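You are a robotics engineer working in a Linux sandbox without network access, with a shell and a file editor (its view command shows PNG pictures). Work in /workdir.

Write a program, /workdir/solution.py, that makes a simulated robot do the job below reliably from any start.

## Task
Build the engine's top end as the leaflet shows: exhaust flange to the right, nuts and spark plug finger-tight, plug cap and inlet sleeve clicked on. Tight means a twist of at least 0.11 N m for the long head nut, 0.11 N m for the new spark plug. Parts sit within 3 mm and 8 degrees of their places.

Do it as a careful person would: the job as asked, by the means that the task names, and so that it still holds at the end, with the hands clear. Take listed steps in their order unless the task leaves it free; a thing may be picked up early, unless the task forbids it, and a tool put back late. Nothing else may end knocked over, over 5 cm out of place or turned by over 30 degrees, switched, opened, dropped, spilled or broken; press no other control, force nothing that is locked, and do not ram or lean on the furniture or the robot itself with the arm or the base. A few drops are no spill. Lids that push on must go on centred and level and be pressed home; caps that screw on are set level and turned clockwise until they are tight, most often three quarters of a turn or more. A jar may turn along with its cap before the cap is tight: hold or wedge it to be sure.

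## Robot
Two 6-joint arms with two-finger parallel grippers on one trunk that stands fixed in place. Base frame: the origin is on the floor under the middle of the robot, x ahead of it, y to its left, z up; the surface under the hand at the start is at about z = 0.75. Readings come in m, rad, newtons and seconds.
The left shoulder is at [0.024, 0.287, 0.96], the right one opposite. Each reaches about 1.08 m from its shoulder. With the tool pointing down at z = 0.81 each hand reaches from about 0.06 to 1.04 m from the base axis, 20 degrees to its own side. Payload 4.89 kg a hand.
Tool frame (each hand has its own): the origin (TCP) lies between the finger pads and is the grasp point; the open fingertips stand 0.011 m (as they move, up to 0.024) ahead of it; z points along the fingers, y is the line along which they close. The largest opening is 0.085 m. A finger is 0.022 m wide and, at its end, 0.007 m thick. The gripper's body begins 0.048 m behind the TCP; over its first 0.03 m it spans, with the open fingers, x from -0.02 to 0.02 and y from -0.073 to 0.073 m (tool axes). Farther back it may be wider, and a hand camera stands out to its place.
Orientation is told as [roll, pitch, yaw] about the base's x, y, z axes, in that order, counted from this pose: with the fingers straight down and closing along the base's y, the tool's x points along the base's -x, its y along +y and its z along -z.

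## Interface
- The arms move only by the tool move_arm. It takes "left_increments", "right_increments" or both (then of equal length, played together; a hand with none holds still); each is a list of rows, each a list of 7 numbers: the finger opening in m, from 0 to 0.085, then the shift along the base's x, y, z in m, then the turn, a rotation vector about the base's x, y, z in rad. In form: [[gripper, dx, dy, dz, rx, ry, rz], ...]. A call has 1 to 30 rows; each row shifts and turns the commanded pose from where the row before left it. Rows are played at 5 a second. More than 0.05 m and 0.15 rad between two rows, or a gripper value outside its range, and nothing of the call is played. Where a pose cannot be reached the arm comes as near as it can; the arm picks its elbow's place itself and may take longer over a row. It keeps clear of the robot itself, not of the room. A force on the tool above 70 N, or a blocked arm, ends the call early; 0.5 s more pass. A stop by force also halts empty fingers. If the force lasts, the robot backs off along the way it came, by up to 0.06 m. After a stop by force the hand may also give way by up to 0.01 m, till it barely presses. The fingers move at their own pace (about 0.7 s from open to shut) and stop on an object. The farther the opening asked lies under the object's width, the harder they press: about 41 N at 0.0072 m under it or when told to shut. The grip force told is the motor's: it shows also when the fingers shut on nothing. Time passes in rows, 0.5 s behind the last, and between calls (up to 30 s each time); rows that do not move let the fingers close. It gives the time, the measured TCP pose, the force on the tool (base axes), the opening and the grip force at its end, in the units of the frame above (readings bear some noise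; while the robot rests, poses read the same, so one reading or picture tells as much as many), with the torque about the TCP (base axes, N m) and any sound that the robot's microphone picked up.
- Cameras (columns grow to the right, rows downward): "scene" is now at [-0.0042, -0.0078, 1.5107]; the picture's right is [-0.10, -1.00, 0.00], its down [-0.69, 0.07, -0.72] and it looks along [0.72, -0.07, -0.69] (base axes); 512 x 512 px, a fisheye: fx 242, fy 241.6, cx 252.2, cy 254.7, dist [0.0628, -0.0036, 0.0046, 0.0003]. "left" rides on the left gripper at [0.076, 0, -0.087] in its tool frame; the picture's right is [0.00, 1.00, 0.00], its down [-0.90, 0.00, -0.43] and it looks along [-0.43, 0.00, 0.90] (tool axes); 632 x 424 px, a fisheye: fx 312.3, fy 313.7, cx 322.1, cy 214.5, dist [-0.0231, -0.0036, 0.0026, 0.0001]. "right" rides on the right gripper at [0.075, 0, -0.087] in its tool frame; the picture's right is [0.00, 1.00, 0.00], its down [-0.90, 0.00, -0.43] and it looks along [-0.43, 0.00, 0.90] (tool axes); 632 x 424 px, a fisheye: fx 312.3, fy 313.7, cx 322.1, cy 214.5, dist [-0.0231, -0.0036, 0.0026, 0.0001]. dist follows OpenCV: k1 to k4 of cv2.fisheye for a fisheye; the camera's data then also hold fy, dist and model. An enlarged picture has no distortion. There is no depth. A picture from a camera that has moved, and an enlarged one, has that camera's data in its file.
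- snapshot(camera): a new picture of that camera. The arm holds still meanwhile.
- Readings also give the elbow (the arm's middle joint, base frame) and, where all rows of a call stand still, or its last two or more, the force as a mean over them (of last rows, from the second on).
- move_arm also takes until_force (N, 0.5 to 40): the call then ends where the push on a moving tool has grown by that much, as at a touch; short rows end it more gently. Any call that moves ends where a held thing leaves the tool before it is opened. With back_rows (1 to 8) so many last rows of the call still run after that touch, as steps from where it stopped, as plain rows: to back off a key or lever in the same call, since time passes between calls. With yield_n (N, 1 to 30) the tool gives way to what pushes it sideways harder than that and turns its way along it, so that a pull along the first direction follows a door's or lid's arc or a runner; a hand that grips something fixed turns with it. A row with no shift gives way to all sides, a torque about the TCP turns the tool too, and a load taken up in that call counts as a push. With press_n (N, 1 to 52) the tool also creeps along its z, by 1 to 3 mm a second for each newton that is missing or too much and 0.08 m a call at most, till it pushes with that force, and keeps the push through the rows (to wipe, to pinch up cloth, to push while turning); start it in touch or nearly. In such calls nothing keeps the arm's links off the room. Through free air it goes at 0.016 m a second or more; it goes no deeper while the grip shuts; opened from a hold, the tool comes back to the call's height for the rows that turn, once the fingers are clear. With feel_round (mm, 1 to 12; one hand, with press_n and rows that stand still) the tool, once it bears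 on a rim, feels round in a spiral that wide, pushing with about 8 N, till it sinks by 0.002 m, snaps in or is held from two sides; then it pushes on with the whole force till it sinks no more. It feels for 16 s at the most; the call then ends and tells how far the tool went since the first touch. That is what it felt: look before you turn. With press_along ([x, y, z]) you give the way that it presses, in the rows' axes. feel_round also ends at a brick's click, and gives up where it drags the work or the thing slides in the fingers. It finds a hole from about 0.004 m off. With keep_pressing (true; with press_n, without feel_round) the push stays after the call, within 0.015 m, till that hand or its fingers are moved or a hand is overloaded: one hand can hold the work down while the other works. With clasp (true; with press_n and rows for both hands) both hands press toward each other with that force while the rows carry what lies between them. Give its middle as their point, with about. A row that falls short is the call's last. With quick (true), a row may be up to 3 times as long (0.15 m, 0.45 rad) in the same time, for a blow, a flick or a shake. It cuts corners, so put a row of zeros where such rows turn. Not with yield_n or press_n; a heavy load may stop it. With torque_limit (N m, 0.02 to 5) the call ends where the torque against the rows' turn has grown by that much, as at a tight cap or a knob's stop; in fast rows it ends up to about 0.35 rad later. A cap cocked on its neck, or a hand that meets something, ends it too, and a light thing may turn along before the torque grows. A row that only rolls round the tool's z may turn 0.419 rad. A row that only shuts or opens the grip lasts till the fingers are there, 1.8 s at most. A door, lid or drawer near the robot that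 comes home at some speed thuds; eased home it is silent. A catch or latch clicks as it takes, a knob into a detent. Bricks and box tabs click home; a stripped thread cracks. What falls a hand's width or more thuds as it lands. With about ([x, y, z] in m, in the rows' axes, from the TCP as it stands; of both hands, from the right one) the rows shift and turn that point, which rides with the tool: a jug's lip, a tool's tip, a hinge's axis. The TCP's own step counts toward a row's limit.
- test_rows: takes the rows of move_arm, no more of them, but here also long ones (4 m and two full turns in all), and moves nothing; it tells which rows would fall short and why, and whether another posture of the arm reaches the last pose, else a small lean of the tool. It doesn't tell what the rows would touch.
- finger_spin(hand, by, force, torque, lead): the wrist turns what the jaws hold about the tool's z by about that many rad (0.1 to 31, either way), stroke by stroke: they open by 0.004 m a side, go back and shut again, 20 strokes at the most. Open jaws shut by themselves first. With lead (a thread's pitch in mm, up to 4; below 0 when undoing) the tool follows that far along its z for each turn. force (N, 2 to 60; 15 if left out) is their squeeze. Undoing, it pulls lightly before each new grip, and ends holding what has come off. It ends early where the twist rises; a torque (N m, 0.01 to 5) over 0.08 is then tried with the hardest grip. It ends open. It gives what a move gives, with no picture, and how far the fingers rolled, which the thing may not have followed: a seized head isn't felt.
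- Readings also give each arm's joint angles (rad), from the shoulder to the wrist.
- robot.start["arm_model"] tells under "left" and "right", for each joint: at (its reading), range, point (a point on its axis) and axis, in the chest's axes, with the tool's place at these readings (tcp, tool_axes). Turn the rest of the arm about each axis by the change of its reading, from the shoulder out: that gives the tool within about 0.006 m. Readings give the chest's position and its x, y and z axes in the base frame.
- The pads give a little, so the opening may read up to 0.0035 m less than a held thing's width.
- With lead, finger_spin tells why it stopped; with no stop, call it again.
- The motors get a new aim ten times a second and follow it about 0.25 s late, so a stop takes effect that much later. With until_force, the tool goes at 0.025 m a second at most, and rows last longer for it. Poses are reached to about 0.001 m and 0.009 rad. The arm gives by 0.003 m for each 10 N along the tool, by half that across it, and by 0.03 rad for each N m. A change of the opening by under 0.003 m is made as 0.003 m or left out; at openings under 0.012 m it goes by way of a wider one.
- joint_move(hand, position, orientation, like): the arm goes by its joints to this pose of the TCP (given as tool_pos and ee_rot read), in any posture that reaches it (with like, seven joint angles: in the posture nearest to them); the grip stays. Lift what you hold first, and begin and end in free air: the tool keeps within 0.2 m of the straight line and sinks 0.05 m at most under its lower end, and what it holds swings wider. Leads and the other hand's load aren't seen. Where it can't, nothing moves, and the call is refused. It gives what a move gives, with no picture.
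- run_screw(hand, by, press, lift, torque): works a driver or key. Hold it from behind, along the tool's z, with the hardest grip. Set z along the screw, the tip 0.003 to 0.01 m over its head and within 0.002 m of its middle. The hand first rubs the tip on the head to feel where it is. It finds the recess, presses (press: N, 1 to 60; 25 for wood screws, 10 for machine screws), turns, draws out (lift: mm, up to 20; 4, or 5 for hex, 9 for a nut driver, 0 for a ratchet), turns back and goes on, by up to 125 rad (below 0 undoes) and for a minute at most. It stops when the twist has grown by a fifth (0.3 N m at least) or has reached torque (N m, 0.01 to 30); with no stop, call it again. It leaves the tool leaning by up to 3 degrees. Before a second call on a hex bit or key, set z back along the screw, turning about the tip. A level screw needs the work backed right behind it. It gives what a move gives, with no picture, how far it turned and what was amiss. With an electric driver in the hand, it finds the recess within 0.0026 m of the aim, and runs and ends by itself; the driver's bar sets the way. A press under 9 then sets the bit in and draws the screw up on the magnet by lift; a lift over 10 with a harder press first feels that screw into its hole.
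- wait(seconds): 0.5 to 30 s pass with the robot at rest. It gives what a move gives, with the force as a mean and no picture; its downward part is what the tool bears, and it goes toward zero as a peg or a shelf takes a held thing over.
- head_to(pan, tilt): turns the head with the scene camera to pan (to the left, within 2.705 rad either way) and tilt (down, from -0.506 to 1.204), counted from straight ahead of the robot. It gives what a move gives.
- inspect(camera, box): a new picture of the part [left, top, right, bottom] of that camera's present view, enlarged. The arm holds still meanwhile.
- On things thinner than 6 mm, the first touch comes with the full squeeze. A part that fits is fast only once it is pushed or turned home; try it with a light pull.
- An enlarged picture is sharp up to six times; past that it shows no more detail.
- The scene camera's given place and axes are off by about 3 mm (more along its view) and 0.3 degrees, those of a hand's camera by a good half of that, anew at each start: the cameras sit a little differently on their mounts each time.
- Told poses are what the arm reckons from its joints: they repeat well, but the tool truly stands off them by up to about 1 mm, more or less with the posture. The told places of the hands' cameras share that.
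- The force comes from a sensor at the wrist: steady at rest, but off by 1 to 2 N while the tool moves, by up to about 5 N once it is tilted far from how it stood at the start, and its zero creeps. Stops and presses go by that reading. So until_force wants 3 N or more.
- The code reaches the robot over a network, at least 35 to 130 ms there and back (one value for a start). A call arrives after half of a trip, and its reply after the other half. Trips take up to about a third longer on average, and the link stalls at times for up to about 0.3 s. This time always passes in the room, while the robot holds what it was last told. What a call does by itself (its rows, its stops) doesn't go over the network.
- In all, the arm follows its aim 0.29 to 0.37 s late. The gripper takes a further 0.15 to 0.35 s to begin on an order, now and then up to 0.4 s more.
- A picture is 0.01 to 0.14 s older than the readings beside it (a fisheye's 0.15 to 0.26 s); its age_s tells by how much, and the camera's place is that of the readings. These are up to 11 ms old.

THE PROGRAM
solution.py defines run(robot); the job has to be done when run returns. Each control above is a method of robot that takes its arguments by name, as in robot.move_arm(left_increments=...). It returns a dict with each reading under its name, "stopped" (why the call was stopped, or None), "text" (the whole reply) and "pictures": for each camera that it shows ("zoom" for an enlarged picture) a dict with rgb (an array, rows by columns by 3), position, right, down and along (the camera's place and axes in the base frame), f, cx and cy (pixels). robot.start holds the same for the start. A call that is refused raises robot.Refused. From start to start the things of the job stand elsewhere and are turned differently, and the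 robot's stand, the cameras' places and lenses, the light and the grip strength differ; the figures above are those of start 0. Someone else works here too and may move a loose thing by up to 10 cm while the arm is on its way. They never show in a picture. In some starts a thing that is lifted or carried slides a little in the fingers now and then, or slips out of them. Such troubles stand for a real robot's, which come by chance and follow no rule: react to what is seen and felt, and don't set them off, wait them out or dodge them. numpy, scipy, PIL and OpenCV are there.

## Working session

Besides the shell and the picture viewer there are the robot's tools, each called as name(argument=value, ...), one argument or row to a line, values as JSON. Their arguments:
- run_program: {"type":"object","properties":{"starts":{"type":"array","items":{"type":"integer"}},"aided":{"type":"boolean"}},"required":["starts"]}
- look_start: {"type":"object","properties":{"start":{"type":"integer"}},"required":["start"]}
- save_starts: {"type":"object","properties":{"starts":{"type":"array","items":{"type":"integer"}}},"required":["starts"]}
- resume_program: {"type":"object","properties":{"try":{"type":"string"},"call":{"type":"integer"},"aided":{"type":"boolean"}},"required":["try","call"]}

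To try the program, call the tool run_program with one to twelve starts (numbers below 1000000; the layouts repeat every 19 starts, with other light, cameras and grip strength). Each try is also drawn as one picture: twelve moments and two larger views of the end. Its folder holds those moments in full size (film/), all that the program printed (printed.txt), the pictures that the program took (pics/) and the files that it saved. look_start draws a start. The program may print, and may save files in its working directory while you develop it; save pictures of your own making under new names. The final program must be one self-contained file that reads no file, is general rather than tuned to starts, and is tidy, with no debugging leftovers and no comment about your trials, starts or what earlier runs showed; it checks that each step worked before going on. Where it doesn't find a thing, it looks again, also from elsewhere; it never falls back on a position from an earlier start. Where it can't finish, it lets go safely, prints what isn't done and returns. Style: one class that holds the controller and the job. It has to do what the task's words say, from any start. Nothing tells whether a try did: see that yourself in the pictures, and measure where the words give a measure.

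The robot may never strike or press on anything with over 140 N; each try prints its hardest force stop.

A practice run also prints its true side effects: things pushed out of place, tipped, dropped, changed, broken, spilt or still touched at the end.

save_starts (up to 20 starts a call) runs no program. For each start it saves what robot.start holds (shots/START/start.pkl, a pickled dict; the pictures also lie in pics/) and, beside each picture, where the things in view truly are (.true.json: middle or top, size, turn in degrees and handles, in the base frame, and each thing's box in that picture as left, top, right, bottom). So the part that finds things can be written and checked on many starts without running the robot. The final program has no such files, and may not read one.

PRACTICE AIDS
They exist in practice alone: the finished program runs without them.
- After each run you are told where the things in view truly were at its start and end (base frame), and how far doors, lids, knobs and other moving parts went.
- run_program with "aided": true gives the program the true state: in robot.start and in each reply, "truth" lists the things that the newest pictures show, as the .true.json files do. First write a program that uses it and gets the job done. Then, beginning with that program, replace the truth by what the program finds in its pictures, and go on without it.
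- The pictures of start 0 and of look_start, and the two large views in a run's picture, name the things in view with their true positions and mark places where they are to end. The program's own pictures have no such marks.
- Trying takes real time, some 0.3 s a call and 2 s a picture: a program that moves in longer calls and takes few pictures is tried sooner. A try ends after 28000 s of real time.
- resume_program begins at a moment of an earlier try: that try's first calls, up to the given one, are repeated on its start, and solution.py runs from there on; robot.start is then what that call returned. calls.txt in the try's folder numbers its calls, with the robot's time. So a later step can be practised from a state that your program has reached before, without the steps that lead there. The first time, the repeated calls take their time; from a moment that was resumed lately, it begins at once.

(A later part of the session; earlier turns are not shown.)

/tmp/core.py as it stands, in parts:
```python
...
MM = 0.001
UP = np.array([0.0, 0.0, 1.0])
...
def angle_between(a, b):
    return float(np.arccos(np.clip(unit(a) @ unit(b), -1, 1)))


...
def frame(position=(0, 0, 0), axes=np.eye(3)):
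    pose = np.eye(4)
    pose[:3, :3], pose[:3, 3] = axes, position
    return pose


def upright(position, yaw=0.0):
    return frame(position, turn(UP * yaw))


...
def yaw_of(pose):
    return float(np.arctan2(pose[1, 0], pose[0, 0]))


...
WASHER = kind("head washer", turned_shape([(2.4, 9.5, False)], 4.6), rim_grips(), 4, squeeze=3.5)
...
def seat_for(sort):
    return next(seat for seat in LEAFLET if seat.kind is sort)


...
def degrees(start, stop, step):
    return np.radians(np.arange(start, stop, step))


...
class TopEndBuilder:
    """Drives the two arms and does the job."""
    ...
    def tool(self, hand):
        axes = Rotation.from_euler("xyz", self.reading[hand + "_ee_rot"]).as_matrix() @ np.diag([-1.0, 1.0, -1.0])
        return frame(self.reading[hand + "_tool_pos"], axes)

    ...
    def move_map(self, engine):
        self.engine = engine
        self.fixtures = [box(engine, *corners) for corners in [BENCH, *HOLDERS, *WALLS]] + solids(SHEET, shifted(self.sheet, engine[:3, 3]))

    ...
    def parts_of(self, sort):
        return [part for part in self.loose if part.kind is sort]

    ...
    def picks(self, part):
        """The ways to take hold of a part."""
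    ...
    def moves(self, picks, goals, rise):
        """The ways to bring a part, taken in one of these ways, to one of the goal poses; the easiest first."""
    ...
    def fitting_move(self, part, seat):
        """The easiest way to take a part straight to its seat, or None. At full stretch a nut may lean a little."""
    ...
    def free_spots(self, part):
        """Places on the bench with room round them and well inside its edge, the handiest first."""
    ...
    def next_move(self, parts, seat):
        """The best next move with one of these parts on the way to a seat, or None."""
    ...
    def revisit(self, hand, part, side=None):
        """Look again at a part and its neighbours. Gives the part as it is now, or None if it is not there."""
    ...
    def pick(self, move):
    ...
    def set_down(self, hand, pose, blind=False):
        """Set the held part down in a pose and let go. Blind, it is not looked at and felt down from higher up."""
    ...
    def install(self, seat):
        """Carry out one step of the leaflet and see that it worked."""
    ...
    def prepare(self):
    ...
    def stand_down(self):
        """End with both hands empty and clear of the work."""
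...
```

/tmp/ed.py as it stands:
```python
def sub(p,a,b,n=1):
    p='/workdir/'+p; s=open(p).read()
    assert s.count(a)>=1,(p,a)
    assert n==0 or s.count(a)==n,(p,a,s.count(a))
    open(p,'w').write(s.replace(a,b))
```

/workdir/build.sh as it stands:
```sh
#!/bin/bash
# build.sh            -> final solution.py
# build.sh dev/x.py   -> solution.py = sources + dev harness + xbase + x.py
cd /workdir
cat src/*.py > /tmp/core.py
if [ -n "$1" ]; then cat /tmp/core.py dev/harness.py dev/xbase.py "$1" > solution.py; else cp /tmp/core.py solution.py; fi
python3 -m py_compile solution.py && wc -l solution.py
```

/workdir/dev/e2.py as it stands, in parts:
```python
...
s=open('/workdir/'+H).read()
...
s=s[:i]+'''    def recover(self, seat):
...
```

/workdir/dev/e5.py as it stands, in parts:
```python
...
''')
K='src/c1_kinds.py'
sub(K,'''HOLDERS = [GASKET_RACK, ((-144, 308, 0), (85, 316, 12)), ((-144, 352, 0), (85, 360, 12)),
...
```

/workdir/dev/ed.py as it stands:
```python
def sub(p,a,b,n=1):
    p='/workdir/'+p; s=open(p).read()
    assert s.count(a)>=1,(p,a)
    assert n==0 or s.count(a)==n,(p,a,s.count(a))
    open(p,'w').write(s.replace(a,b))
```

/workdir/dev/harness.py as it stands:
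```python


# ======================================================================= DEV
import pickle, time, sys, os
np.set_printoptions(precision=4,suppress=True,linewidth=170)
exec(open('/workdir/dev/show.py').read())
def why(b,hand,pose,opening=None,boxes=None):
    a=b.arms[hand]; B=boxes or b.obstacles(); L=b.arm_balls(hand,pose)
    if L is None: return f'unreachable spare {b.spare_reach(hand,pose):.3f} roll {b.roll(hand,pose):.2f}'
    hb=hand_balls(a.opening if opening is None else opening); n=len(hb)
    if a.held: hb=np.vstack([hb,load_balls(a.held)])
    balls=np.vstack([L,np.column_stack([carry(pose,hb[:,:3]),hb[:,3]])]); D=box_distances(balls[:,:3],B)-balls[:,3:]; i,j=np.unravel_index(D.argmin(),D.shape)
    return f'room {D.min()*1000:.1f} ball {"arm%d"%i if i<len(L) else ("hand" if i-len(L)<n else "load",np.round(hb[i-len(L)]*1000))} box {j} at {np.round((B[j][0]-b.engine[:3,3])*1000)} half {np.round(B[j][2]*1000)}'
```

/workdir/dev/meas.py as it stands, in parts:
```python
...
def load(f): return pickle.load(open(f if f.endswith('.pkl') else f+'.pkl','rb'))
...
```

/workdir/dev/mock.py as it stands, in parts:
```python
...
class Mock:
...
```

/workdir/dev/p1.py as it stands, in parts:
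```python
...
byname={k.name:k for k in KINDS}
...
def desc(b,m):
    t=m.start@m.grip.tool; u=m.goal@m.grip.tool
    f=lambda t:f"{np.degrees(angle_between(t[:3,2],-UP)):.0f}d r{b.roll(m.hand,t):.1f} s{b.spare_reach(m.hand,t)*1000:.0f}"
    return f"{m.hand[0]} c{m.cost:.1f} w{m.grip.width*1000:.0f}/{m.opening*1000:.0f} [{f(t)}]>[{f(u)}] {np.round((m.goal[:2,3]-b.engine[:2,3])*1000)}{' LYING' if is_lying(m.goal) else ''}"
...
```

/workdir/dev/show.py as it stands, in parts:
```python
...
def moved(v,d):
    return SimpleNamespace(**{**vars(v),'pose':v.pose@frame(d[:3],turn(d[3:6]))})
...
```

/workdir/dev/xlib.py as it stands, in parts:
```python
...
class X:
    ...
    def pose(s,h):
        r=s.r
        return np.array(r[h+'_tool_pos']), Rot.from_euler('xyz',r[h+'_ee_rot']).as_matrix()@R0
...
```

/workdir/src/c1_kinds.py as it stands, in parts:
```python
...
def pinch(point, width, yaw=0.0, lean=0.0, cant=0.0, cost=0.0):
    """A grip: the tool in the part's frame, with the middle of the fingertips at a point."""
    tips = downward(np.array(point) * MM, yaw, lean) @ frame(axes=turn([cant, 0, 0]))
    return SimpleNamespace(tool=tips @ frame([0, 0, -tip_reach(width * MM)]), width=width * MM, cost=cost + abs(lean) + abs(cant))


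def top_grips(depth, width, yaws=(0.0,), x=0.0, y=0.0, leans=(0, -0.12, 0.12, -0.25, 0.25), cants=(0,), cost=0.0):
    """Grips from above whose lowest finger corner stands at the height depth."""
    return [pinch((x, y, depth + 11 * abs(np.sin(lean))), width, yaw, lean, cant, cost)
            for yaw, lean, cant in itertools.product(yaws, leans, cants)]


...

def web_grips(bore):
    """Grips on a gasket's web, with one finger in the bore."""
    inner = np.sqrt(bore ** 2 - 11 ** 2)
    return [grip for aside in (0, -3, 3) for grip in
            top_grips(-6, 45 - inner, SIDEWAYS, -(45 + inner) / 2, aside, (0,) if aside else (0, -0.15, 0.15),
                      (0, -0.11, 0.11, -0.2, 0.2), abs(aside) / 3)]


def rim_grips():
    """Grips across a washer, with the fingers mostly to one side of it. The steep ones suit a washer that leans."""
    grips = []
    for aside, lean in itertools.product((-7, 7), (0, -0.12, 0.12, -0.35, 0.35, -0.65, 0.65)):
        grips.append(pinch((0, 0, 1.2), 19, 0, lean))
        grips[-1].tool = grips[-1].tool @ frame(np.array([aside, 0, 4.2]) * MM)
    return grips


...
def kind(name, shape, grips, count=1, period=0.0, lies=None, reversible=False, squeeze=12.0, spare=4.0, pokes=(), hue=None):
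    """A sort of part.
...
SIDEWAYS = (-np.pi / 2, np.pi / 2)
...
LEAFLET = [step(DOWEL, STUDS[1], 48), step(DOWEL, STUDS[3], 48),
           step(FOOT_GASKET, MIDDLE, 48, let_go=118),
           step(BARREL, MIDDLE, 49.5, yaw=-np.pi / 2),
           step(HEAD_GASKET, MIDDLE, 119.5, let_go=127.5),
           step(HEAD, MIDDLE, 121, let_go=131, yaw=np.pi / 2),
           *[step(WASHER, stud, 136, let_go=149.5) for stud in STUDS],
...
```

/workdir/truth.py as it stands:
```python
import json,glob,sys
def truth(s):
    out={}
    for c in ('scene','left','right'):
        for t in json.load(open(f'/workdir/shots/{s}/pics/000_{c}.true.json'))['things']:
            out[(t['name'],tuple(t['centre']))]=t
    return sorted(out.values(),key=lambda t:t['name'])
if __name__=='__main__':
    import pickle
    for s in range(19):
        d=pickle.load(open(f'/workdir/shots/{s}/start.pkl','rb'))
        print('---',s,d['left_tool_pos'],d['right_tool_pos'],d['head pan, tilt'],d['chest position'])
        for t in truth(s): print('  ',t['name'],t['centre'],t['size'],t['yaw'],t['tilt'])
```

```bash
cd /workdir/dev && python3 - <<'EOF'
from ed import sub
p='src/c1_kinds.py'
sub(p,'''def web_grips(bore):
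    """Grips on a gasket's web, with one finger in the bore."""
    inner = np.sqrt(bore ** 2 - 11 ** 2)
    return [grip for aside in (0, -3, 3) for grip in
            top_grips(-6, 45 - inner, SIDEWAYS, -(45 + inner) / 2, aside, (0,) if aside else (0, -0.15, 0.15),
                      (0, -0.11, 0.11, -0.2, 0.2), abs(aside) / 3)]
''','''def moved(grip, aside, deeper=0.0):
    """The grip with the tool shifted along its own x and z."""
    grip.tool = grip.tool @ frame(np.array([aside, 0, deeper]) * MM)
    return grip


def corner_grips(width, yaws=(0.0,), x=0.0):
    """Steep grips for a thin part that lies on the bench: only the corners of the pads get low enough beside it."""
    return [moved(pinch((x, 0, 0), width, yaw, lean, cost=cost), 11.8) for yaw in yaws for lean, cost in ((-0.8, 0), (-0.65, 0.6))]


def web_grips(bore):
    """Grips on a gasket's web, with one finger in the bore."""
    inner = np.sqrt(bore ** 2 - 11 ** 2)
    return [grip for aside in (0, -3, 3) for grip in
            top_grips(-6, 45 - inner, SIDEWAYS, -(45 + inner) / 2, aside, (0,) if aside else (0, -0.15, 0.15),
                      (0, -0.11, 0.11, -0.2, 0.2), abs(aside) / 3)] + corner_grips(45 - bore, SIDEWAYS, -(45 + bore) / 2)
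''')
sub(p,'''    grips = []
    for aside, lean in itertools.product((-7, 7), (0, -0.12, 0.12, -0.35, 0.35, -0.65, 0.65)):
        grips.append(pinch((0, 0, 1.2), 19, 0, lean))
        grips[-1].tool = grips[-1].tool @ frame(np.array([aside, 0, 4.2]) * MM)
    return grips
''','''    return [moved(pinch((0, 0, 1.2), 19, 0, lean), aside, 4.2)
            for aside in (-7, 7) for lean in (0, -0.12, 0.12, -0.35, 0.35, -0.65, 0.65)] + corner_grips(19)
''')
EOF
cat > p3.py <<'EOF'
# planner check: thin parts flat on the bench
from p1 import *
def setup2(f):
    st=pickle.load(open(f,'rb')); s=int(f.split('start')[1].split('/')[0])%19
    b=TopEndBuilder(Mock(s)); b.sheet=st['sheet']; b.move_map(st['engine'])
    b.loose=[SimpleNamespace(kind=byname[p.kind],pose=p.pose) for p in st['loose']]; return b
for f in sys.argv[1:]:
    b=setup2(f'/workdir/runs/{f}/n0.state'); print('==',f,b.engine[:2,3])
    for i,seat in enumerate(LEAFLET[:10]):
        ps=b.parts_of(seat.kind); t0=time.time()
        if i in (2,4,6,7,8,9):
            m=b.next_move(ps,seat); print(' ',seat.kind.name,m and desc(b,m),round(time.time()-t0,1))
            part=m.part; old=part.pose
            for spot in b.free_spots(part)[:3]:
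                part.pose=upright(spot,0.3); m2=b.fitting_move(part,seat); print('      flat',np.round((spot-b.engine[:3,3])*1000),m2 and desc(b,m2))
            part.pose=old
            if m: b.loose=[q for q in b.loose if q is not m.part]
        elif ps: b.loose=[q for q in b.loose if q is not ps[0]]
        b.fitted.append(SimpleNamespace(kind=seat.kind,pose=b.engine@seat.pose))
EOF
python3 p3.py 031_start5 031_start13 027_start10
```

```text
== 031_start5 [ 0.7738 -0.1197]
  green foot gasket l c0.9 w18/27 [6d r-1.5 s216]>[6d r-1.0 s67] [0. 0.] 0.8
      flat [ 131. -380.    0.] r c1.7 w16/25 [37d r2.0 s85]>[37d r-1.6 s224] [0. 0.]
      flat [ 131. -440.    0.] r c1.7 w16/25 [37d r2.2 s158]>[37d r1.1 s93] [0. 0.]
      flat [ -89. -460.    0.] r c1.6 w16/25 [37d r0.5 s148]>[37d r1.1 s93] [0. 0.]
  copper head gasket l c0.8 w18/27 [0d r-1.5 s304]>[0d r-1.1 s40] [0. 0.] 1.6
      flat [-70. 200.   0.] l c1.5 w16/25 [46d r2.1 s342]>[46d r2.0 s154] [0. 0.]
      flat [-130.  200.    0.] l c1.5 w16/25 [46d r-0.5 s107]>[46d r2.0 s88] [0. 0.]
      flat [ 131. -380.    0.] r c1.5 w16/25 [46d r2.0 s89]>[46d r-1.5 s232] [0. 0.]
  head washer r c0.6 w19/28 [0d r-0.0 s174]>[0d r0.5 s76] [32. 33.] 6.5
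      flat [  90. -160.    0.] r c1.6 w19/28 [46d r-1.2 s113]>[46d r2.0 s146] [32. 33.]
      flat [  30. -220.    0.] r c1.6 w19/28 [46d r-0.8 s111]>[46d r2.0 s146] [32. 33.]
      flat [  90. -220.    0.] r c1.6 w19/28 [46d r-1.5 s159]>[46d r2.0 s146] [32. 33.]
  head washer r c0.6 w19/28 [0d r-0.0 s233]>[0d r-1.1 s142] [-33.  32.] 7.2
      flat [  90. -180.    0.] r c1.6 w19/28 [46d r-1.2 s111]>[46d r-0.7 s52] [-33.  32.]
      flat [  30. -220.    0.] r c1.6 w19/28 [46d r-0.8 s111]>[46d r-0.7 s52] [-33.  32.]
      flat [-70. 160.   0.] l c1.6 w19/28 [46d r1.8 s263]>[46d r-1.7 s74] [-33.  32.]
  head washer r c0.6 w19/28 [0d r-0.0 s278]>[0d r0.6 s171] [-32. -33.] 3.9
      flat [  90. -180.    0.] r c1.6 w19/28 [46d r-1.2 s111]>[46d r-0.6 s62] [-32. -33.]
      flat [-90. 160.   0.] l c1.7 w19/28 [46d r-1.1 s115]>[46d r1.3 s35] [-32. -33.]
      flat [-30. 160.   0.] l c1.7 w19/28 [46d r2.1 s259]>[46d r1.3 s35] [-32. -33.]
  head washer r c0.6 w19/28 [0d r-0.0 s310]>[0d r-1.0 s103] [ 33. -32.] 2.1
      flat [-110.  160.    0.] l c1.7 w19/28 [46d r-1.0 s129]>[46d r2.4 s107] [ 33. -32.]
      flat [-50. 160.   0.] l c1.7 w19/28 [46d r1.8 s243]>[46d r2.4 s107] [ 33. -32.]
      flat [  90. -180.    0.] r c1.6 w19/28 [46d r-1.2 s111]>[46d r2.1 s182] [ 33. -32.]
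== 031_start13 [0.8261 0.0296]
  green foot gasket l c0.7 w18/27 [0d r1.5 s163]>[0d r0.3 s64] [0. 0.] 0.7
      flat [ 130. -280.    0.] r c1.7 w16/25 [37d r1.7 s57]>[37d r-1.8 s61] [0. 0.]
      flat [ -11. -460.    0.] r c1.7 w16/25 [37d r1.9 s167]>[37d r-1.8 s131] [0. 0.]
      flat [ -71. -460.    0.] r c1.7 w16/25 [37d r0.4 s56]>[37d r-1.8 s131] [0. 0.]
  copper head gasket l c0.7 w18/27 [0d r1.4 s286]>[0d r0.3 s62] [0. 0.] 0.9
      flat [-70. 200.   0.] l c1.5 w16/25 [46d r1.7 s323]>[46d r1.7 s162] [0. 0.]
      flat [-130.  200.    0.] l c1.5 w16/25 [46d r-0.7 s158]>[46d r1.7 s90] [0. 0.]
      flat [ 130. -280.    0.] r c1.5 w16/25 [46d r1.7 s54]>[46d r-1.8 s74] [0. 0.]
  head washer r c1.0 w19/28 [20d r-0.2 s248]>[20d r0.4 s54] [33. 32.] 7.6
      flat [ -50. -220.    0.] r c1.7 w19/28 [46d r-0.8 s96]>[46d r-2.5 s128] [33. 32.]
      flat [  90. -160.    0.] r c1.7 w19/28 [46d r-2.2 s135]>[46d r-2.5 s128] [33. 32.]
      flat [-90. 160.   0.] l c1.6 w19/28 [46d r1.1 s205]>[46d r-2.0 s88] [33. 32.]
  head washer r c0.8 w19/28 [0d r-0.2 s137]>[0d r-1.2 s24] [-32.  33.] 5.6
      flat [  90. -160.    0.] r c1.7 w19/28 [46d r-2.2 s135]>[46d r1.8 s57] [-32.  33.]
      flat [ -50. -220.    0.] r c1.6 w19/28 [46d r-0.8 s96]>[46d r1.8 s57] [-32.  33.]
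      flat [-70. 160.   0.] l c1.6 w19/28 [46d r1.1 s185]>[46d r-2.0 s140] [-32.  33.]
  head washer r c0.7 w19/28 [0d r-0.2 s96]>[0d r0.4 s63] [-33. -32.] 3.8
      flat [  90. -160.    0.] r c1.6 w19/28 [46d r-2.2 s135]>[46d r1.9 s102] [-33. -32.]
      flat [ -50. -220.    0.] r c1.6 w19/28 [46d r-0.8 s96]>[46d r1.9 s102] [-33. -32.]
      flat [-70. 160.   0.] l c1.6 w19/28 [46d r1.1 s185]>[46d r-1.9 s99] [-33. -32.]
  head washer r c1.1 w19/28 [20d r-0.3 s289]>[20d r-1.2 s27] [ 32. -33.] 1.8
      flat [ -50. -220.    0.] r c1.6 w19/28 [46d r-0.8 s96]>[46d r1.9 s52] [ 32. -33.]
      flat [-110.  160.    0.] l c1.6 w19/28 [46d r1.1 s225]>[46d r-1.9 s49] [ 32. -33.]
      flat [-50. 160.   0.] l c1.6 w19/28 [46d r1.5 s218]>[46d r-1.9 s49] [ 32. -33.]
== 027_start10 [ 0.8254 -0.1198]
  green foot gasket l c1.0 w18/27 [11d r-1.5 s177]>[11d r-1.1 s51] [0. 0.] 0.6
      flat [  10. -360.    0.] r c1.7 w16/25 [37d r2.0 s153]>[37d r-1.6 s174] [0. 0.]
      flat [  90. -340.    0.] r c1.7 w16/25 [37d r2.0 s144]>[37d r-1.6 s101] [0. 0.]
      flat [  50. -400.    0.] r c1.7 w16/25 [37d r2.1 s116]>[37d r-1.6 s174] [0. 0.]
  copper head gasket l c1.0 w18/27 [11d r-1.6 s166]>[11d r0.4 s43] [0. 0.] 1.1
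      flat [-70. 200.   0.] l c1.5 w16/25 [46d r2.1 s292]>[46d r2.0 s108] [0. 0.]
      flat [-130.  200.    0.] l c1.5 w16/25 [46d r2.1 s350]>[46d r2.0 s108] [0. 0.]
      flat [  10. -360.    0.] r c1.5 w16/25 [46d r2.0 s156]>[46d r-1.5 s181] [0. 0.]
  head washer r c0.7 w19/28 [0d r-0.0 s215]>[0d r0.5 s30] [33. 32.] 5.8
      flat [ -30. -280.    0.] r c1.6 w19/28 [46d r-0.7 s108]>[46d r2.0 s103] [33. 32.]
      flat [-90. 160.   0.] l c1.7 w19/28 [46d r1.4 s185]>[46d r2.6 s117] [33. 32.]
      flat [-30. 160.   0.] l c1.7 w19/28 [46d r2.1 s209]>[46d r2.6 s117] [33. 32.]
  head washer r c0.6 w19/28 [0d r-0.0 s138]>[0d r-1.1 s97] [-32.  33.] 5.0
      flat [ -30. -280.    0.] r c1.6 w19/28 [46d r-0.7 s108]>[46d r2.0 s156] [-32.  33.]
      flat [-70. 160.   0.] l c1.6 w19/28 [46d r1.8 s212]>[46d r-1.8 s40] [-32.  33.]
      flat [-10. 160.   0.] l c1.6 w19/28 [46d r2.1 s189]>[46d r-1.8 s40] [-32.  33.]
  head washer r c0.6 w19/28 [0d r-0.0 s274]>[0d r0.6 s125] [-33. -32.] 3.5
      flat [ -30. -280.    0.] r c1.6 w19/28 [46d r-0.7 s108]>[46d r2.1 s193] [-33. -32.]
      flat [-110.  160.    0.] l c1.7 w19/28 [46d r1.4 s204]>[46d r2.4 s118] [-33. -32.]
      flat [-50. 160.   0.] l c1.7 w19/28 [46d r1.8 s193]>[46d r2.4 s118] [-33. -32.]
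  head washer r c0.6 w19/28 [0d r-0.0 s169]>[0d r-0.9 s56] [ 32. -33.] 1.3
      flat [ -30. -280.    0.] r c1.6 w19/28 [46d r-0.7 s108]>[46d r2.1 s137] [ 32. -33.]
      flat [-70. 160.   0.] l c1.7 w19/28 [46d r1.8 s212]>[46d r2.3 s61] [ 32. -33.]
      flat [-10. 160.   0.] l c1.8 w19/28 [46d r2.1 s189]>[46d r2.3 s61] [ 32. -33.]
```

```bash
cd /workdir && grep -n "corner_grips" src/*.py && cat > dev/x_flat.py <<'EOF'
def lay_flat(b,sort):
    seat=seat_for(sort); part=b.next_move(b.parts_of(sort),seat).part
    b.mishaps=[]
    for spot in b.free_spots(part):
        if not b.fitting_move(SimpleNamespace(kind=sort,pose=upright(spot,.3),was=part),seat): continue
        ms=b.moves([p for p in b.picks(part) if angle_between(p.grip.tool[:3,2],-UP)<.01],[upright(spot+3*MM*UP*(1+(sort is not WASHER)),y) for y in degrees(17,360,30)],.03)
        ms=ms or b.moves(b.picks(part),[upright(spot+7*MM*UP,y) for y in degrees(17,360,30)],.03)
        if ms:
            m=ms[0]; m.part=b.revisit(m.hand,part) ; b.pick(m); b.set_down(m.hand,upright(spot,yaw_of(m.goal)),blind=True)
            return b.loose[-1]
class Y(X):
    only=None
    def parts_of(s,sort):
        ps=super().parts_of(sort)
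        flat=[p for p in ps if sort is WASHER and p.pose[2,3]<s.engine[2,3]+.002]
        return flat or ps
def run(robot):
    b=Y(robot); b.prepare()
    for i in (2,3,4,5,6,7):
        seat=LEAFLET[i]
        try:
            if seat.kind.height<5*MM:
                print('LAY',seat.kind.name); lay_flat(b,seat.kind)
            b.install(seat)
        except (Setback,Unfinished) as e:
            print('Stopped',e); break
    b.stand_down()
EOF
./build.sh dev/x_flat.py
```

```text
src/c1_kinds.py:147:def corner_grips(width, yaws=(0.0,), x=0.0):
src/c1_kinds.py:157:                      (0, -0.11, 0.11, -0.2, 0.2), abs(aside) / 3)] + corner_grips(45 - bore, SIDEWAYS, -(45 + bore) / 2)
src/c1_kinds.py:163:            for aside in (-7, 7) for lean in (0, -0.12, 0.12, -0.35, 0.35, -0.65, 0.65)] + corner_grips(19)
2030 solution.py
```

run_program(
  starts=[5,13],
)

```text
start 5: the program ran to its end; ended at 870 s after 322 calls; force stops 0; side effects: en head gasket on the floor; picture: runs/032_start5/film.png
truly, at the start (base frame, m): green foot gasket middle [0.805, 0.215, 0.763], turned -90.0 degrees; cylinder barrel middle [0.69, 0.047, 0.785], turned -94.0 degrees; copper head gasket middle [0.682, 0.215, 0.763], turned -90.0 degrees; cylinder head middle [0.839, 0.05, 0.765], turned -19.0 degrees; hollow dowel middle [0.857, -0.312, 0.758], turned -47.0 degrees; hollow dowel middle [0.655, -0.514, 0.758], turned 158.0 degrees; head washer middle [0.743, -0.268, 0.763], turned -90.0 degrees; head washer middle [0.651, -0.268, 0.763], turned -90.0 degrees; head washer middle [0.697, -0.268, 0.763], turned -90.0 degrees; head washer middle [0.789, -0.268, 0.763], turned -90.0 degrees; long head nut middle [0.635, -0.188, 0.756], turned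 -81.0 degrees; long head nut middle [0.838, -0.402, 0.756], turned 163.0 degrees; long head nut middle [0.888, -0.209, 0.756], turned -26.0 degrees; long head nut middle [0.753, -0.362, 0.756], turned -139.0 degrees; new spark plug middle [0.629, -0.438, 0.76], turned 136.0 degrees; red plug cap middle [0.693, -0.332, 0.76], turned -167.0 degrees
truly, at the end (base frame, m): 
e q 0.27 d [-0.2 -1.2 -1.4] t [ 3.   0.5 -0.1]
  pick copper head gasket left at [-96.3 335.9  12.8] lean 0 w 18/27 cost 1.4 -> seat
    fit 121_gasket_measure q 0.16 d [-0.   1.4 -0. ] t [-0.   0.   2.6]
    fit 122_gasket_measure q 0.25 d [ 0.3 -0.5 -0.9] t [-1.7 -5.9  1.2]
Trying again: the copper head gasket is not as it was seen.
 777.0 #291 l jaws 32.9: tcp [-60.4 334.4  49.9] F [-0.1  0.5 -0.3] gap 32.9/0.0 
    stock 123 at [-96. 336.] + -
    fit 124_gasket_measure q 0.21 d [-1.1  0.1  0. ] t [-0.   0.   2.6]
    fit 125_gasket_measure q 0.27 d [-0.1 -1.2 -1. ] t [ 3.6  0.4 -0.1]
  pick copper head gasket left at [-96.3 335.9  12.8] lean 9 w 18/27 cost 1.7 -> seat
    fit 126_gasket_measure q 0.20 d [-0.1  3.  -0.2] t [-0.   0.   2.6]
    fit 127_gasket_measure q 0.26 d [ 0.9 -0.9 -1. ] t [-1.8 -4.   1.4]
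Trying again: the copper head gasket is not as it was seen.
 793.1 #299 l jaws 32.9: tcp [-60.2 337.8  50.9] F [ 0.1  0.6 -0.3] gap 32.9/0.1 
    stock 128 at [ 42. 328.] + gasket[-68, 340]0.9 - gasket[42, 328]1.0 gasket[-96, 336]0.8
    fit 129_gasket_measure q 0.06 d [-0.9 -1.1 -0.1] t [-0.   0.   0.1]
    fit 130_gasket_measure q 0.11 d [-0.5 -1.5 -0.3] t [1.4 8.1 1.2]
    stock 131 at [-68. 340.] + gasket[40, 336]0.8 gasket[-94, 336]0.8 - gasket[-68, 340]0.9
    fit 132_gasket_measure q 0.06 d [-0.3 -1.4 -0. ] t [ 0.  -0.   2.3]
    fit 133_gasket_measure q 0.16 d [-0.1 -2.4 -1.5] t [-6.8  8.5 -4. ]
    stock 134 at [-94. 336.] + -
    fit 135_gasket_measure q 0.20 d [ 1.1 -0.  -0. ] t [-0.   0.   2.6]
    fit 136_gasket_measure q 0.26 d [-0.2 -1.3 -1.1] t [ 3.6  0.2 -0. ]
  pick copper head gasket left at [-98.3 336.1  12.8] lean 11 w 18/27 cost 2.0 -> seat
    fit 137_gasket_measure q 0.16 d [-1.4  1.2  0.1] t [-0.  -0.   2.6]
    fit 138_gasket_measure q 0.27 d [-0.  -1.9 -3.2] t [12.   3.1  0.8]
Trying again: the copper head gasket is not as it was seen.
 844.3 #315 l jaws 32.3: tcp [-137.4  334.7   51.5] F [0.6 0.1 0.6] gap 32.5/0.0 
    stock 139 at [ 40. 336.] + -
    fit 140_gasket_measure q 0.19 d [-2.2 -0.3 -0.2] t [-0.   0.   2.6]
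    fit 141_gasket_measure q 0.28 d [ 0.2  0.1 -1. ] t [ 1.3 -0.7  0.2]
  pick copper head gasket left at [ 39.7 336.1  12.8] lean 11 w 18/27 cost 1.3 -> seat
    fit 142_gasket_measure q 0.18 d [-0.2 -1.7 -0.1] t [0.  0.  2.6]
    fit 143_gasket_measure q 0.23 d [-0.4  0.4 -0. ] t [0.6 8.5 0.5]
Trying again: the copper head gasket is not as it was seen.
Stopped the copper head gasket could not be fitted

start 13: the program ran to its end; ended at 594 s after 234 calls; force stops 0; side effects: none; picture: runs/032_start13/film.png
truly, at the start (base frame, m): green foot gasket middle [0.855, 0.365, 0.763], turned -90.0 degrees; cylinder barrel middle [0.756, 0.227, 0.785], turned -2.0 degrees; copper head gasket middle [0.732, 0.365, 0.763], turned -90.0 degrees; cylinder head middle [0.906, 0.234, 0.765], turned -72.0 degrees; hollow dowel middle [0.957, -0.382, 0.758], turned -119.0 degrees; hollow dowel middle [0.953, -0.16, 0.758], turned -94.0 degrees; head washer middle [0.793, -0.118, 0.763], turned -90.0 degrees; head washer middle [0.701, -0.118, 0.763], turned -90.0 degrees; head washer middle [0.747, -0.118, 0.763], turned -90.0 degrees; head washer middle [0.837, -0.118, 0.763], turned -91.0 degrees; long head nut middle [0.668, -0.235, 0.756], turned 166.0 degrees; long head nut middle [0.74, -0.239, 0.756], turned 152.0 degrees; long head nut middle [0.872, -0.191, 0.756], turned -32.0 degrees; long head nut middle [0.701, -0.183, 0.762], turned -59.0 degrees; new spark plug middle [0.8, -0.316, 0.76], turned 117.0 degrees; red plug cap middle [0.812, -0.24, 0.76], turned -111.0 degrees
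truly, at the end (base frame, m): green foot gasket middle [0.823, 0.03, 0.799], turned 0.0 degrees; cylinder barrel middle [0.825, 0.023, 0.834], turned -91.0 degrees; copper head gasket middle [0.831, 0.184, 0.767], turned 130.0 degrees; cylinder head middle [0.906, 0.234, 0.765], turned -72.0 degrees; hollow dowel middle [0.957, -0.382, 0.758], turned -119.0 degrees; hollow dowel middle [0.953, -0.16, 0.758], turned -94.0 degrees; head washer middle [0.793, -0.118, 0.763], turned -90.0 degrees; head washer middle [0.701, -0.118, 0.763], turned -90.0 degrees; head washer middle [0.747, -0.118, 0.763], turned -90.0 degrees; head washer middle [0.837, -0.118, 0.763], turned -91.0 degrees; long head nut middle [0.668, -0.235, 0.756], turned 166.0 degrees; long head nut middle [0.74, -0.239, 0.756], turned 152.0 degrees; long head nut middle [0.872, -0.191, 0.756], turned -32.0 degrees; long head nut middle [0.701, -0.183, 0.762], turned -59.0 degrees; new spark plug middle [0.8, -0.316, 0.76], turned 117.0 degrees; red plug cap middle [0.812, -0.24, 0.76], turned -111.0 degrees
3.1/0.0 stopped in row 4 (left hand): the held thing left the tool
Trying again: the left arm stopped in row 4 (left hand): the held thing left the tool; the commanded pose is now the measured one.
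 488.2 #196 l jaws 19.2: tcp [-24.  138.6  49.8] part [  9.2 155.9  23.1] F [ 0.1  0.1 -1.9] gap 19.3/0.0 
    stock 075 at [  9. 156.] + gasket[11, 156]2.3 -
    stock 076 at [ 11. 156.] + -
    fit 077_gasket_measure q 0.19 d [ 1.4 -1.9  0.1] t [-0.  -0.  -2.1]
    fit 078_gasket_measure q 0.36 d [-2.5 -2.2  1.2] t [10.7 -9.2  2.8]
  pick copper head gasket left at [  8.1 149.9   2.1] lean 6 w 18/27 cost 1.6 -> seat
    fit 079_gasket_measure q 0.12 d [3.5 3.1 0.3] t [0.  0.  2.3]
    fit 080_gasket_measure q 0.21 d [-0.2 -0.8  2.7] t [-2.8 -1.9 -1.7]
Trying again: the copper head gasket is not as it was seen.
 523.4 #208 l jaws 32.2: tcp [-15.7 175.8  51.7] F [0.3 0.7 0. ] gap 32.0/0.0 
    stock 081 at [  8. 150.] + -
    fit 082_gasket_measure q 0.22 d [ 0.4 -1.5  0.1] t [-0.  0. -2.]
    fit 083_gasket_measure q 0.34 d [-2.  -2.   0.7] t [10.7 -8.3  2.5]
  pick copper head gasket left at [ 10.1 153.9   0.8] lean 37 w 16/25 cost 3.4 -> seat
    fit 084_gasket_measure q 0.22 d [-2.5  1.9  0. ] t [0.  0.  1.8]
    fit 085_gasket_measure q 0.23 d [-0.2 -0.3 -0.1] t [ 2.4  0.2 -0.2]
Trying again: the copper head gasket is not as it was seen.
 543.0 #217 l jaws 30.6: tcp [-18.6 180.1  38.8] F [-0.7  0.7  0. ] gap 30.4/0.1 
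    stock 086 at [ 10. 154.] + -
    fit 087_gasket_measure q 0.33 d [ 2.  -3.3 -0.2] t [ 0. -0. -3.]
    fit 088_gasket_measure q 0.36 d [-0.5 -0.4 -1.6] t [ 2.7 -2.1  0. ]
  pick copper head gasket left at [  8.2 154.6   0.6] lean 37 w 16/25 cost 3.7 -> seat
    fit 089_gasket_measure q 0.27 d [-0.8  1.  -0. ] t [0.  0.  0.1]
    fit 090_gasket_measure q 0.31 d [-0.7  0.5  0. ] t [ 0.5 -1.4  0.5]
Trying again: the copper head gasket is not as it was seen.
 567.3 #226 l jaws 29.8: tcp [-23.3 135.4  38.9] F [ 0.5  0.5 -1.4] gap 30.1/0.0 
    stock 091 at [  8. 155.] + -
    fit 092_gasket_measure q 0.21 d [ 1.  -2.4  0.1] t [-0. -0. -2.]
    fit 093_gasket_measure q 0.36 d [-1.8 -1.8  0.6] t [10.5 -8.9  2.9]
  pick copper head gasket left at [  7.4 150.4   1.5] lean 6 w 18/27 cost 2.0 -> seat
    fit 094_gasket_measure q 0.18 d [-2.8 -1.8  0. ] t [ 0.  -0.   0.3]
    fit 095_gasket_measure q 0.24 d [ 1.6 -1.2  3.3] t [-2.5 -7.9 -2.7]
Trying again: the copper head gasket is not as it was seen.
Stopped the copper head gasket could not be fitted
```

```bash
cd /workdir && grep -v "fit_in_seat\|stock" runs/032_start5/printed.txt | cut -c1-200 | head -120
```

```text
cal left 0.89 [ 0.7749 -0.1197  0.7505]
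cal right 0.86 [ 0.7737 -0.1198  0.7504]
LAY green foot gasket
    fit 012_gasket_measure q 0.87 d [-0.6 -0.7 -0.1] t [-0.  -0.   2.5]
  pick green foot gasket right at [ 33.7 335.9  12.8] lean 11 w 18/27 cost 1.2 -> (array([ 130.3, -379.9,    7. ]), '')
    fit 013_gasket_measure q 0.97 d [-3.2  0.1 -0. ] t [-0.  0.  0.]
 137.3 #47 r until_force=6: tcp [ -8.  333.5  31.8] F [ 0.   0.2 -0.2] gap 27.3/0.1 
 140.3 #49 r jaws 14.8: tcp [ -8.1 333.1  31.9] F [-0.5 -0.4  2.3] gap 18.0/20.1 
    fit 014_gasket_check_grip q 0.94 d [1.2 0.1 0.2] t [ 0.   0.  -0.5]
 160.7 #55 r until_force=3: tcp [ 137.5 -341.9   26.1] part [ 130.3 -379.7    5.5] F [-0.2  0.1  2. ] gap 18.0/20.6 stopped in row 20 (right hand): FORCE
 163.7 #57 r jaws 23.0: tcp [ 137.3 -342.1   26.6] part [ 130.1 -379.9    6. ] F [-0.3  0.1  0.7] gap 22.9/0.0 
STATE n0 call 58 clock 165.0
===== 0 green foot gasket
    fit 016_gasket_measure q 0.95 d [-0.9 -0.7  0.1] t [-0.  -0.  -0.3]
  pick green foot gasket right at [ 129.5 -378.6    0.8] lean 37 w 16/25 cost 1.6 -> seat
    fit 017_gasket_measure q 0.93 d [ 0.1 -0.6 -0.5] t [ 0. -0. -0.]
 180.2 #65 r until_force=6: tcp [  94.2 -365.9   24.9] F [-0.7  0.9  3. ] gap 24.5/0.0 stopped in row 6 (right hand): FORCE
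 183.2 #67 r jaws 12.7: tcp [  94.2 -365.9   25.2] F [-0.9  0.5  4.9] gap 15.2/18.6 
    fit 018_gasket_check_grip q 0.85 d [0.2 0.2 0.3] t [-0.  -0.3 -0.1]
    fit 019_engine_engine_in q 0.88 d [ 0.4  0.4 -0. ] t [-0.  0.  0.]
    fit 020_gasket_check_grip q 0.79 d [ 0.  -0.2  0.1] t [0.1 0.1 0. ]
 201.2 #78 r settled [-0.6  0.1  0.6]: tcp [-37.5   6.  182. ] part [ -0.2   0.7 156.1] F [-0.5  0.5  2.8] gap 15.2/18.9 
 204.5 #79 r until_force=5: tcp [-37.4   5.9 144.1] part [ -0.1   0.6 118.2] F [-0.7  0.5  2.4] gap 15.2/18.8 
    fit 021_gasket_check_grip q 0.69 d [-0.2  0.2 -0.1] t [-0.2 -0.   0. ]
 206.6 #81 r jaws 35.2: tcp [-37.4   5.9 144.2] part [ -0.3   0.8 118.2] F [-0.8  0.5  2.7] gap 35.3/0.1 
    fit 022_engine_engine_in q 0.81 d [ 0.9 -0.5  0. ] t [-0.  0. -0.]
  SEAT green foot gasket (array([ 1.5, -0.5, -0. ]), np.float64(0.5))
STATE n1 call 84 clock 214.5
===== 1 cylinder barrel
    fit 025_barrel_measure q 0.88 d [-2.7  0.4 -0. ] t [-0.  -0.   1.5]
    fit 026_flange_flange_side q 0.74 d [ 0.1  0.2 -0.1] t [ 0. -0. -0.]
    fit 027_flange_flange_side q 0.00 d [ 0. -0.  0.] t [0. 0. 0.]
    fit 028_flange_flange_side q 0.00 d [0. 0. 0.] t [0. 0. 0.]
    fit 029_flange_flange_side q 0.00 d [ 0. -0. -0.] t [ 0.  0. -0.]
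  pick cylinder barrel left at [-82.8 174.4  35. ] lean 7 w 26/35 cost 0.6 -> seat
    fit 030_barrel_measure q 0.76 d [-0.1  0.  -0.1] t [ 0. -0. -0.]
 232.9 #92 l until_force=6: tcp [-83.2 213.4  85.8] F [ 0.1 -0.5  0.2] gap 34.7/0.0 
 235.7 #94 l jaws 13.7: tcp [-83.1 213.7  85.9] F [-0.4  1.8  1. ] gap 25.7/35.0 
    fit 031_barrel_check_grip q 0.76 d [-0.   0.2  0.1] t [-0.2  0.   0. ]
    fit 032_engine_engine_in q 0.70 d [ 1.1 -0.3  0. ] t [-0.  0.  0.]
    fit 033_barrel_check_grip q 0.78 d [ 0.  -0.2 -0. ] t [0.  0.  0.1]
 250.1 #104 l settled [-0.3  0.1  0.4]: tcp [ -0.8  39.3 241.9] part [  1.7   0.2 155.9] F [  0.2  -0.4 -10.3] gap 25.7/35.4 
 259.1 #106 l until_force=5: tcp [  0.1  39.4 135.3] part [ 2.5 -0.1 49.4] F [ 0.6 -0.6 -7.7] gap 25.7/35.4 stopped in row 7 (left hand): FORCE
    fit 034_barrel_check_grip q 0.65 d [-0.1  0.2  0.1] t [-0.  -0.1  0. ]
 260.8 #108 l jaws 30.7: tcp [ -0.4  39.  135.6] part [ 2.4 -0.1 49.5] F [ 1.   0.1 -0.1] gap 31.3/0.0 
    fit 035_engine_engine_in q 0.81 d [ 0.8 -0.4  0.1] t [-0.  0.  0.]
    fit 037_flange_flange_side q 0.69 d [ 0.   0.2 -0. ] t [-0.  0.  0.]
    fit 038_flange_flange_side q 0.00 d [-0.  0. -0.] t [-0. -0. -0.]
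    fit 039_flange_flange_side q 0.05 d [-0.  -0.2 -0.1] t [ 0. -0.  0.]
    fit 040_flange_flange_side q 0.21 d [-0.3  0.1 -0. ] t [-0. -0. -0.]
  SEAT cylinder barrel (array([-0.1,  0.2, -0.1]), np.float64(0.1))
LAY copper head gasket
    fit 042_gasket_measure q 1.00 d [-0.6 -1.1 -0.2] t [-0.   0.   2.6]
  pick copper head gasket left at [-90.3 335.9  12.8] lean 0 w 18/27 cost 0.3 -> (array([-70.2, 199.9,   6. ]), '')
    fit 043_gasket_measure q 0.99 d [-1.9 -1.7  0. ] t [-0.   0.   2.6]
 282.1 #118 l until_force=6: tcp [-56.1 334.5  29.5] F [ 0.3 -0.1 -0.2] gap 26.7/0.0 
 285.1 #120 l jaws 15.4: tcp [-56.1 334.5  29.8] F [-0.1  0.   0.2] gap 18.0/20.4 
    fit 044_gasket_check_grip q 0.88 d [0.  0.2 0.1] t [ 0.  -0.1 -0.4]
 297.9 #125 l until_force=3: tcp [-61.5 234.7  24.1] part [-69.6 199.9   6. ] F [ 0.4 -0.1  0.2] gap 18.0/20.5 stopped in row 19 (left hand): FORCE
 300.7 #127 l jaws 23.0: tcp [-61.6 234.5  25. ] part [-69.7 199.7   6.9] F [ 0.4 -0.4 -0.1] gap 23.2/0.1 
STATE n2 call 128 clock 302.0
===== 2 copper head gasket
    fit 046_gasket_measure q 1.00 d [-1.5 -1.6 -0. ] t [-0.   0.   1.9]
  pick copper head gasket left at [-71.7 198.3   0.7] lean 46 w 16/25 cost 1.5 -> seat
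    fit 047_gasket_measure q 0.99 d [ 0.1  0.  -0.8] t [-0.  0. -0.]
 317.2 #135 l until_force=6: tcp [-109.9  197.5   23.9] F [ 2.2 -1.7  3.4] gap 26.0/0.0 stopped in row 5 (left hand): FORCE
 320.3 #137 l jaws 13.2: tcp [-109.7  197.3   24.3] F [ 1.6 -1.5  4.9] gap 16.1/19.9 
    fit 048_gasket_check_grip q 0.92 d [ 0.7 -0.   0.5] t [ 0.1 -0.3  0.2]
 326.8 #140 l : tcp [-143.7  127.9  170.2] part [-103.1  132.2  149.7] F [ 1.6 -1.7  1.5] gap 12.7/0.0 heard: thud | stopped in row 16 (left hand): the held thing left the tool
Trying again: the left arm stopped in row 16 (left hand): the held thing left the tool; the commanded pose is now the measured one.
 329.6 #142 l jaws 19.2: tcp [-143.5  127.7  170.1] part [-102.9  132.1  149.6] F [ 1.6 -1.8  1.7] gap 18.9/0.1 
    fit 094_gasket_measure q 0.20 d [-0.9  0.2  0. ] t [0.  0.  2.6]
    fit 095_gasket_measure q 0.26 d [-0.2 -1.3 -1.1] t [3.6 0.2 0. ]
  pick copper head gasket left at [-96.3 335.9  12.8] lean 6 w 18/27 cost 0.7 -> seat
    fit 096_gasket_measure q 0.28 d [-2.7  1.5 -0.1] t [0.  0.  2.5]
    fit 097_gasket_measure q 0.32 d [-0.   0.5 -1.5] t [ 3.8  0.3 -0.1]
Trying again: the copper head gasket is not as it was seen.
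 663.2 #247 l jaws 32.6: tcp [-134.3  338.1   50. ] F [0.4 0.1 0.1] gap 32.5/0.0 
    fit 099_gasket_measure q 0.18 d [0.  0.4 0.2] t [-0.   0.  -2.3]
    fit 100_gasket_measure q 0.25 d [ 0.  -0.9 -0.2] t [ 2.4 -0.4 -0.2]
  pick copper head gasket left at [ 45.7 336.1  12.8] lean 11 w 18/27 cost 0.9 -> seat
    fit 101_gasket_measure q 0.17 d [-0.4  2.6 -0.2] t [-0.  -0.  -2.5]
    fit 102_gasket_measure q 0.19 d [-0.7  0.6 -3.8] t [ 2.4  4.6 -1.6]
Trying again: the copper head gasket is not as it was seen.
 682.1 #255 l jaws 32.3: tcp [  7.5 338.1  50.7] F [ 0.5  0.9 -0.2] gap 32.5/0.1 
    fit 104_gasket_measure q 0.18 d [-0.6 -0.5  0. ] t [-0.   0.   0.1]
    fit 105_gasket_measure q 0.28 d [-0.2 -0.1 -1.4] t [-3.4  0.2  0.1]
  pick copper head gasket left at [-96.3 335.9  12.8] lean 6 w 18/27 cost 0.7 -> seat
    fit 106_gasket_measure q 0.27 d [-2.4 -3.5 -0.1] t [ 0.  -0.   0.1]
    fit 107_gasket_measure q 0.30 d [ 0.  -0.6 -1. ] t [-3.7 -0.4 -0.1]
Trying again: the copper head gasket is not as it was seen.
 704.4 #264 l jaws 31.7: tcp [-133.7  336.4   48.5] F [0.8 0.4 0.4] gap 31.9/0.0 
    fit 109_gasket_measure q 0.20 d [ 0.9  0.5 -0.1] t [0.  0.  5.1]
    fit 110_gasket_measure q 0.24 d [-0.3 -1.3 -0.8] t [ 3.9 -0.6  0.2]
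  pick copper head gasket left at [-98.3 335.9  12.8] lean 0 w 18/27 cost 1.1 -> seat
    fit 111_gasket_measure q 0.15 d [ 0.9 -3.  -0.2] t [ 0.  -0.   5.1]
    fit 112_gasket_measure q 0.19 d [ 0.9 -0.6 -3.6] t [-2.8 -2.8 -0.7]
Trying again: the copper head gasket is not as it was seen.
 733.1 #274 l jaws 31.7: tcp [-62.5 332.9  50.1] F [-0.1  0.2 -0.2] gap 31.9/0.0 
    fit 114_gasket_measure q 0.18 d [-2.1  1.6 -0.1] t [-0.   0.   0.1]
    fit 115_gasket_measure q 0.24 d [-0.1  0.4  0.5] t [-2.1 -0.2 -0.1]
  pick copper head gasket left at [ 41.7 328.1  12.8] lean 11 w 18/27 cost 1.3 -> seat
    fit 116_gasket_measure q 0.04 d [0.1 0.9 0.1] t [ 0.   0.  -0.9]
    fit 117_gasket_measure q 0.19 d [-0.4  2.7  1.5] t [-9.8 10.   2.5]
Trying again: the copper head gasket is not as it was seen.
 754.7 #282 l jaws 32.3: tcp [  3.4 331.5  51.7] F [-0.6  1.1 -0.1] gap 32.5/0.0 
    fit 119_gasket_measure q 0.19 d [-1. -0.  0.] t [0.  0.  2.6]
    fit 120_gasket_measure q 0.27 d [-0.2 -1.2 -1.4] t [ 3.   0.5 -0.1]
  pick copper head gasket left at [-96.3 335.9  12.8] lean 0 w 18/27 cost 1.4 -> seat
    fit 121_gasket_measure q 0.16 d [-0.   1.4 -0. ] t [-0.   0.   2.6]
    fit 122_gasket_measure q 0.25 d [ 0.3 -0.5 -0.9] t [-1.7 -5.9  1.2]
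Trying again: the copper head gasket is not as it was seen.
 777.0 #291 l jaws 32.9: tcp [-60.4 334.4  49.9] F [-0.1  0.5 -0.3] gap 32.9/0.0 
    fit 124_gasket_measure q 0.21 d [-1.1  0.1  0. ] t [-0.   0.   2.6]
    fit 125_gasket_measure q 0.27 d [-0.1 -1.2 -1. ] t [ 3.6  0.4 -0.1]
  pick copper head gasket left at [-96.3 335.9  12.8] lean 9 w 18/27 cost 1.7 -> seat
    fit 126_gasket_measure q 0.20 d [-0.1  3.  -0.2] t [-0.   0.   2.6]
    fit 127_gasket_measure q 0.26 d [ 0.9 -0.9 -1. ] t [-1.8 -4.   1.4]
Trying again: the copper head gasket is not as it was seen.
 793.1 #299 l jaws 32.9: tcp [-60.2 337.8  50.9] F [ 0.1  0.6 -0.3] gap 32.9/0.1 
```

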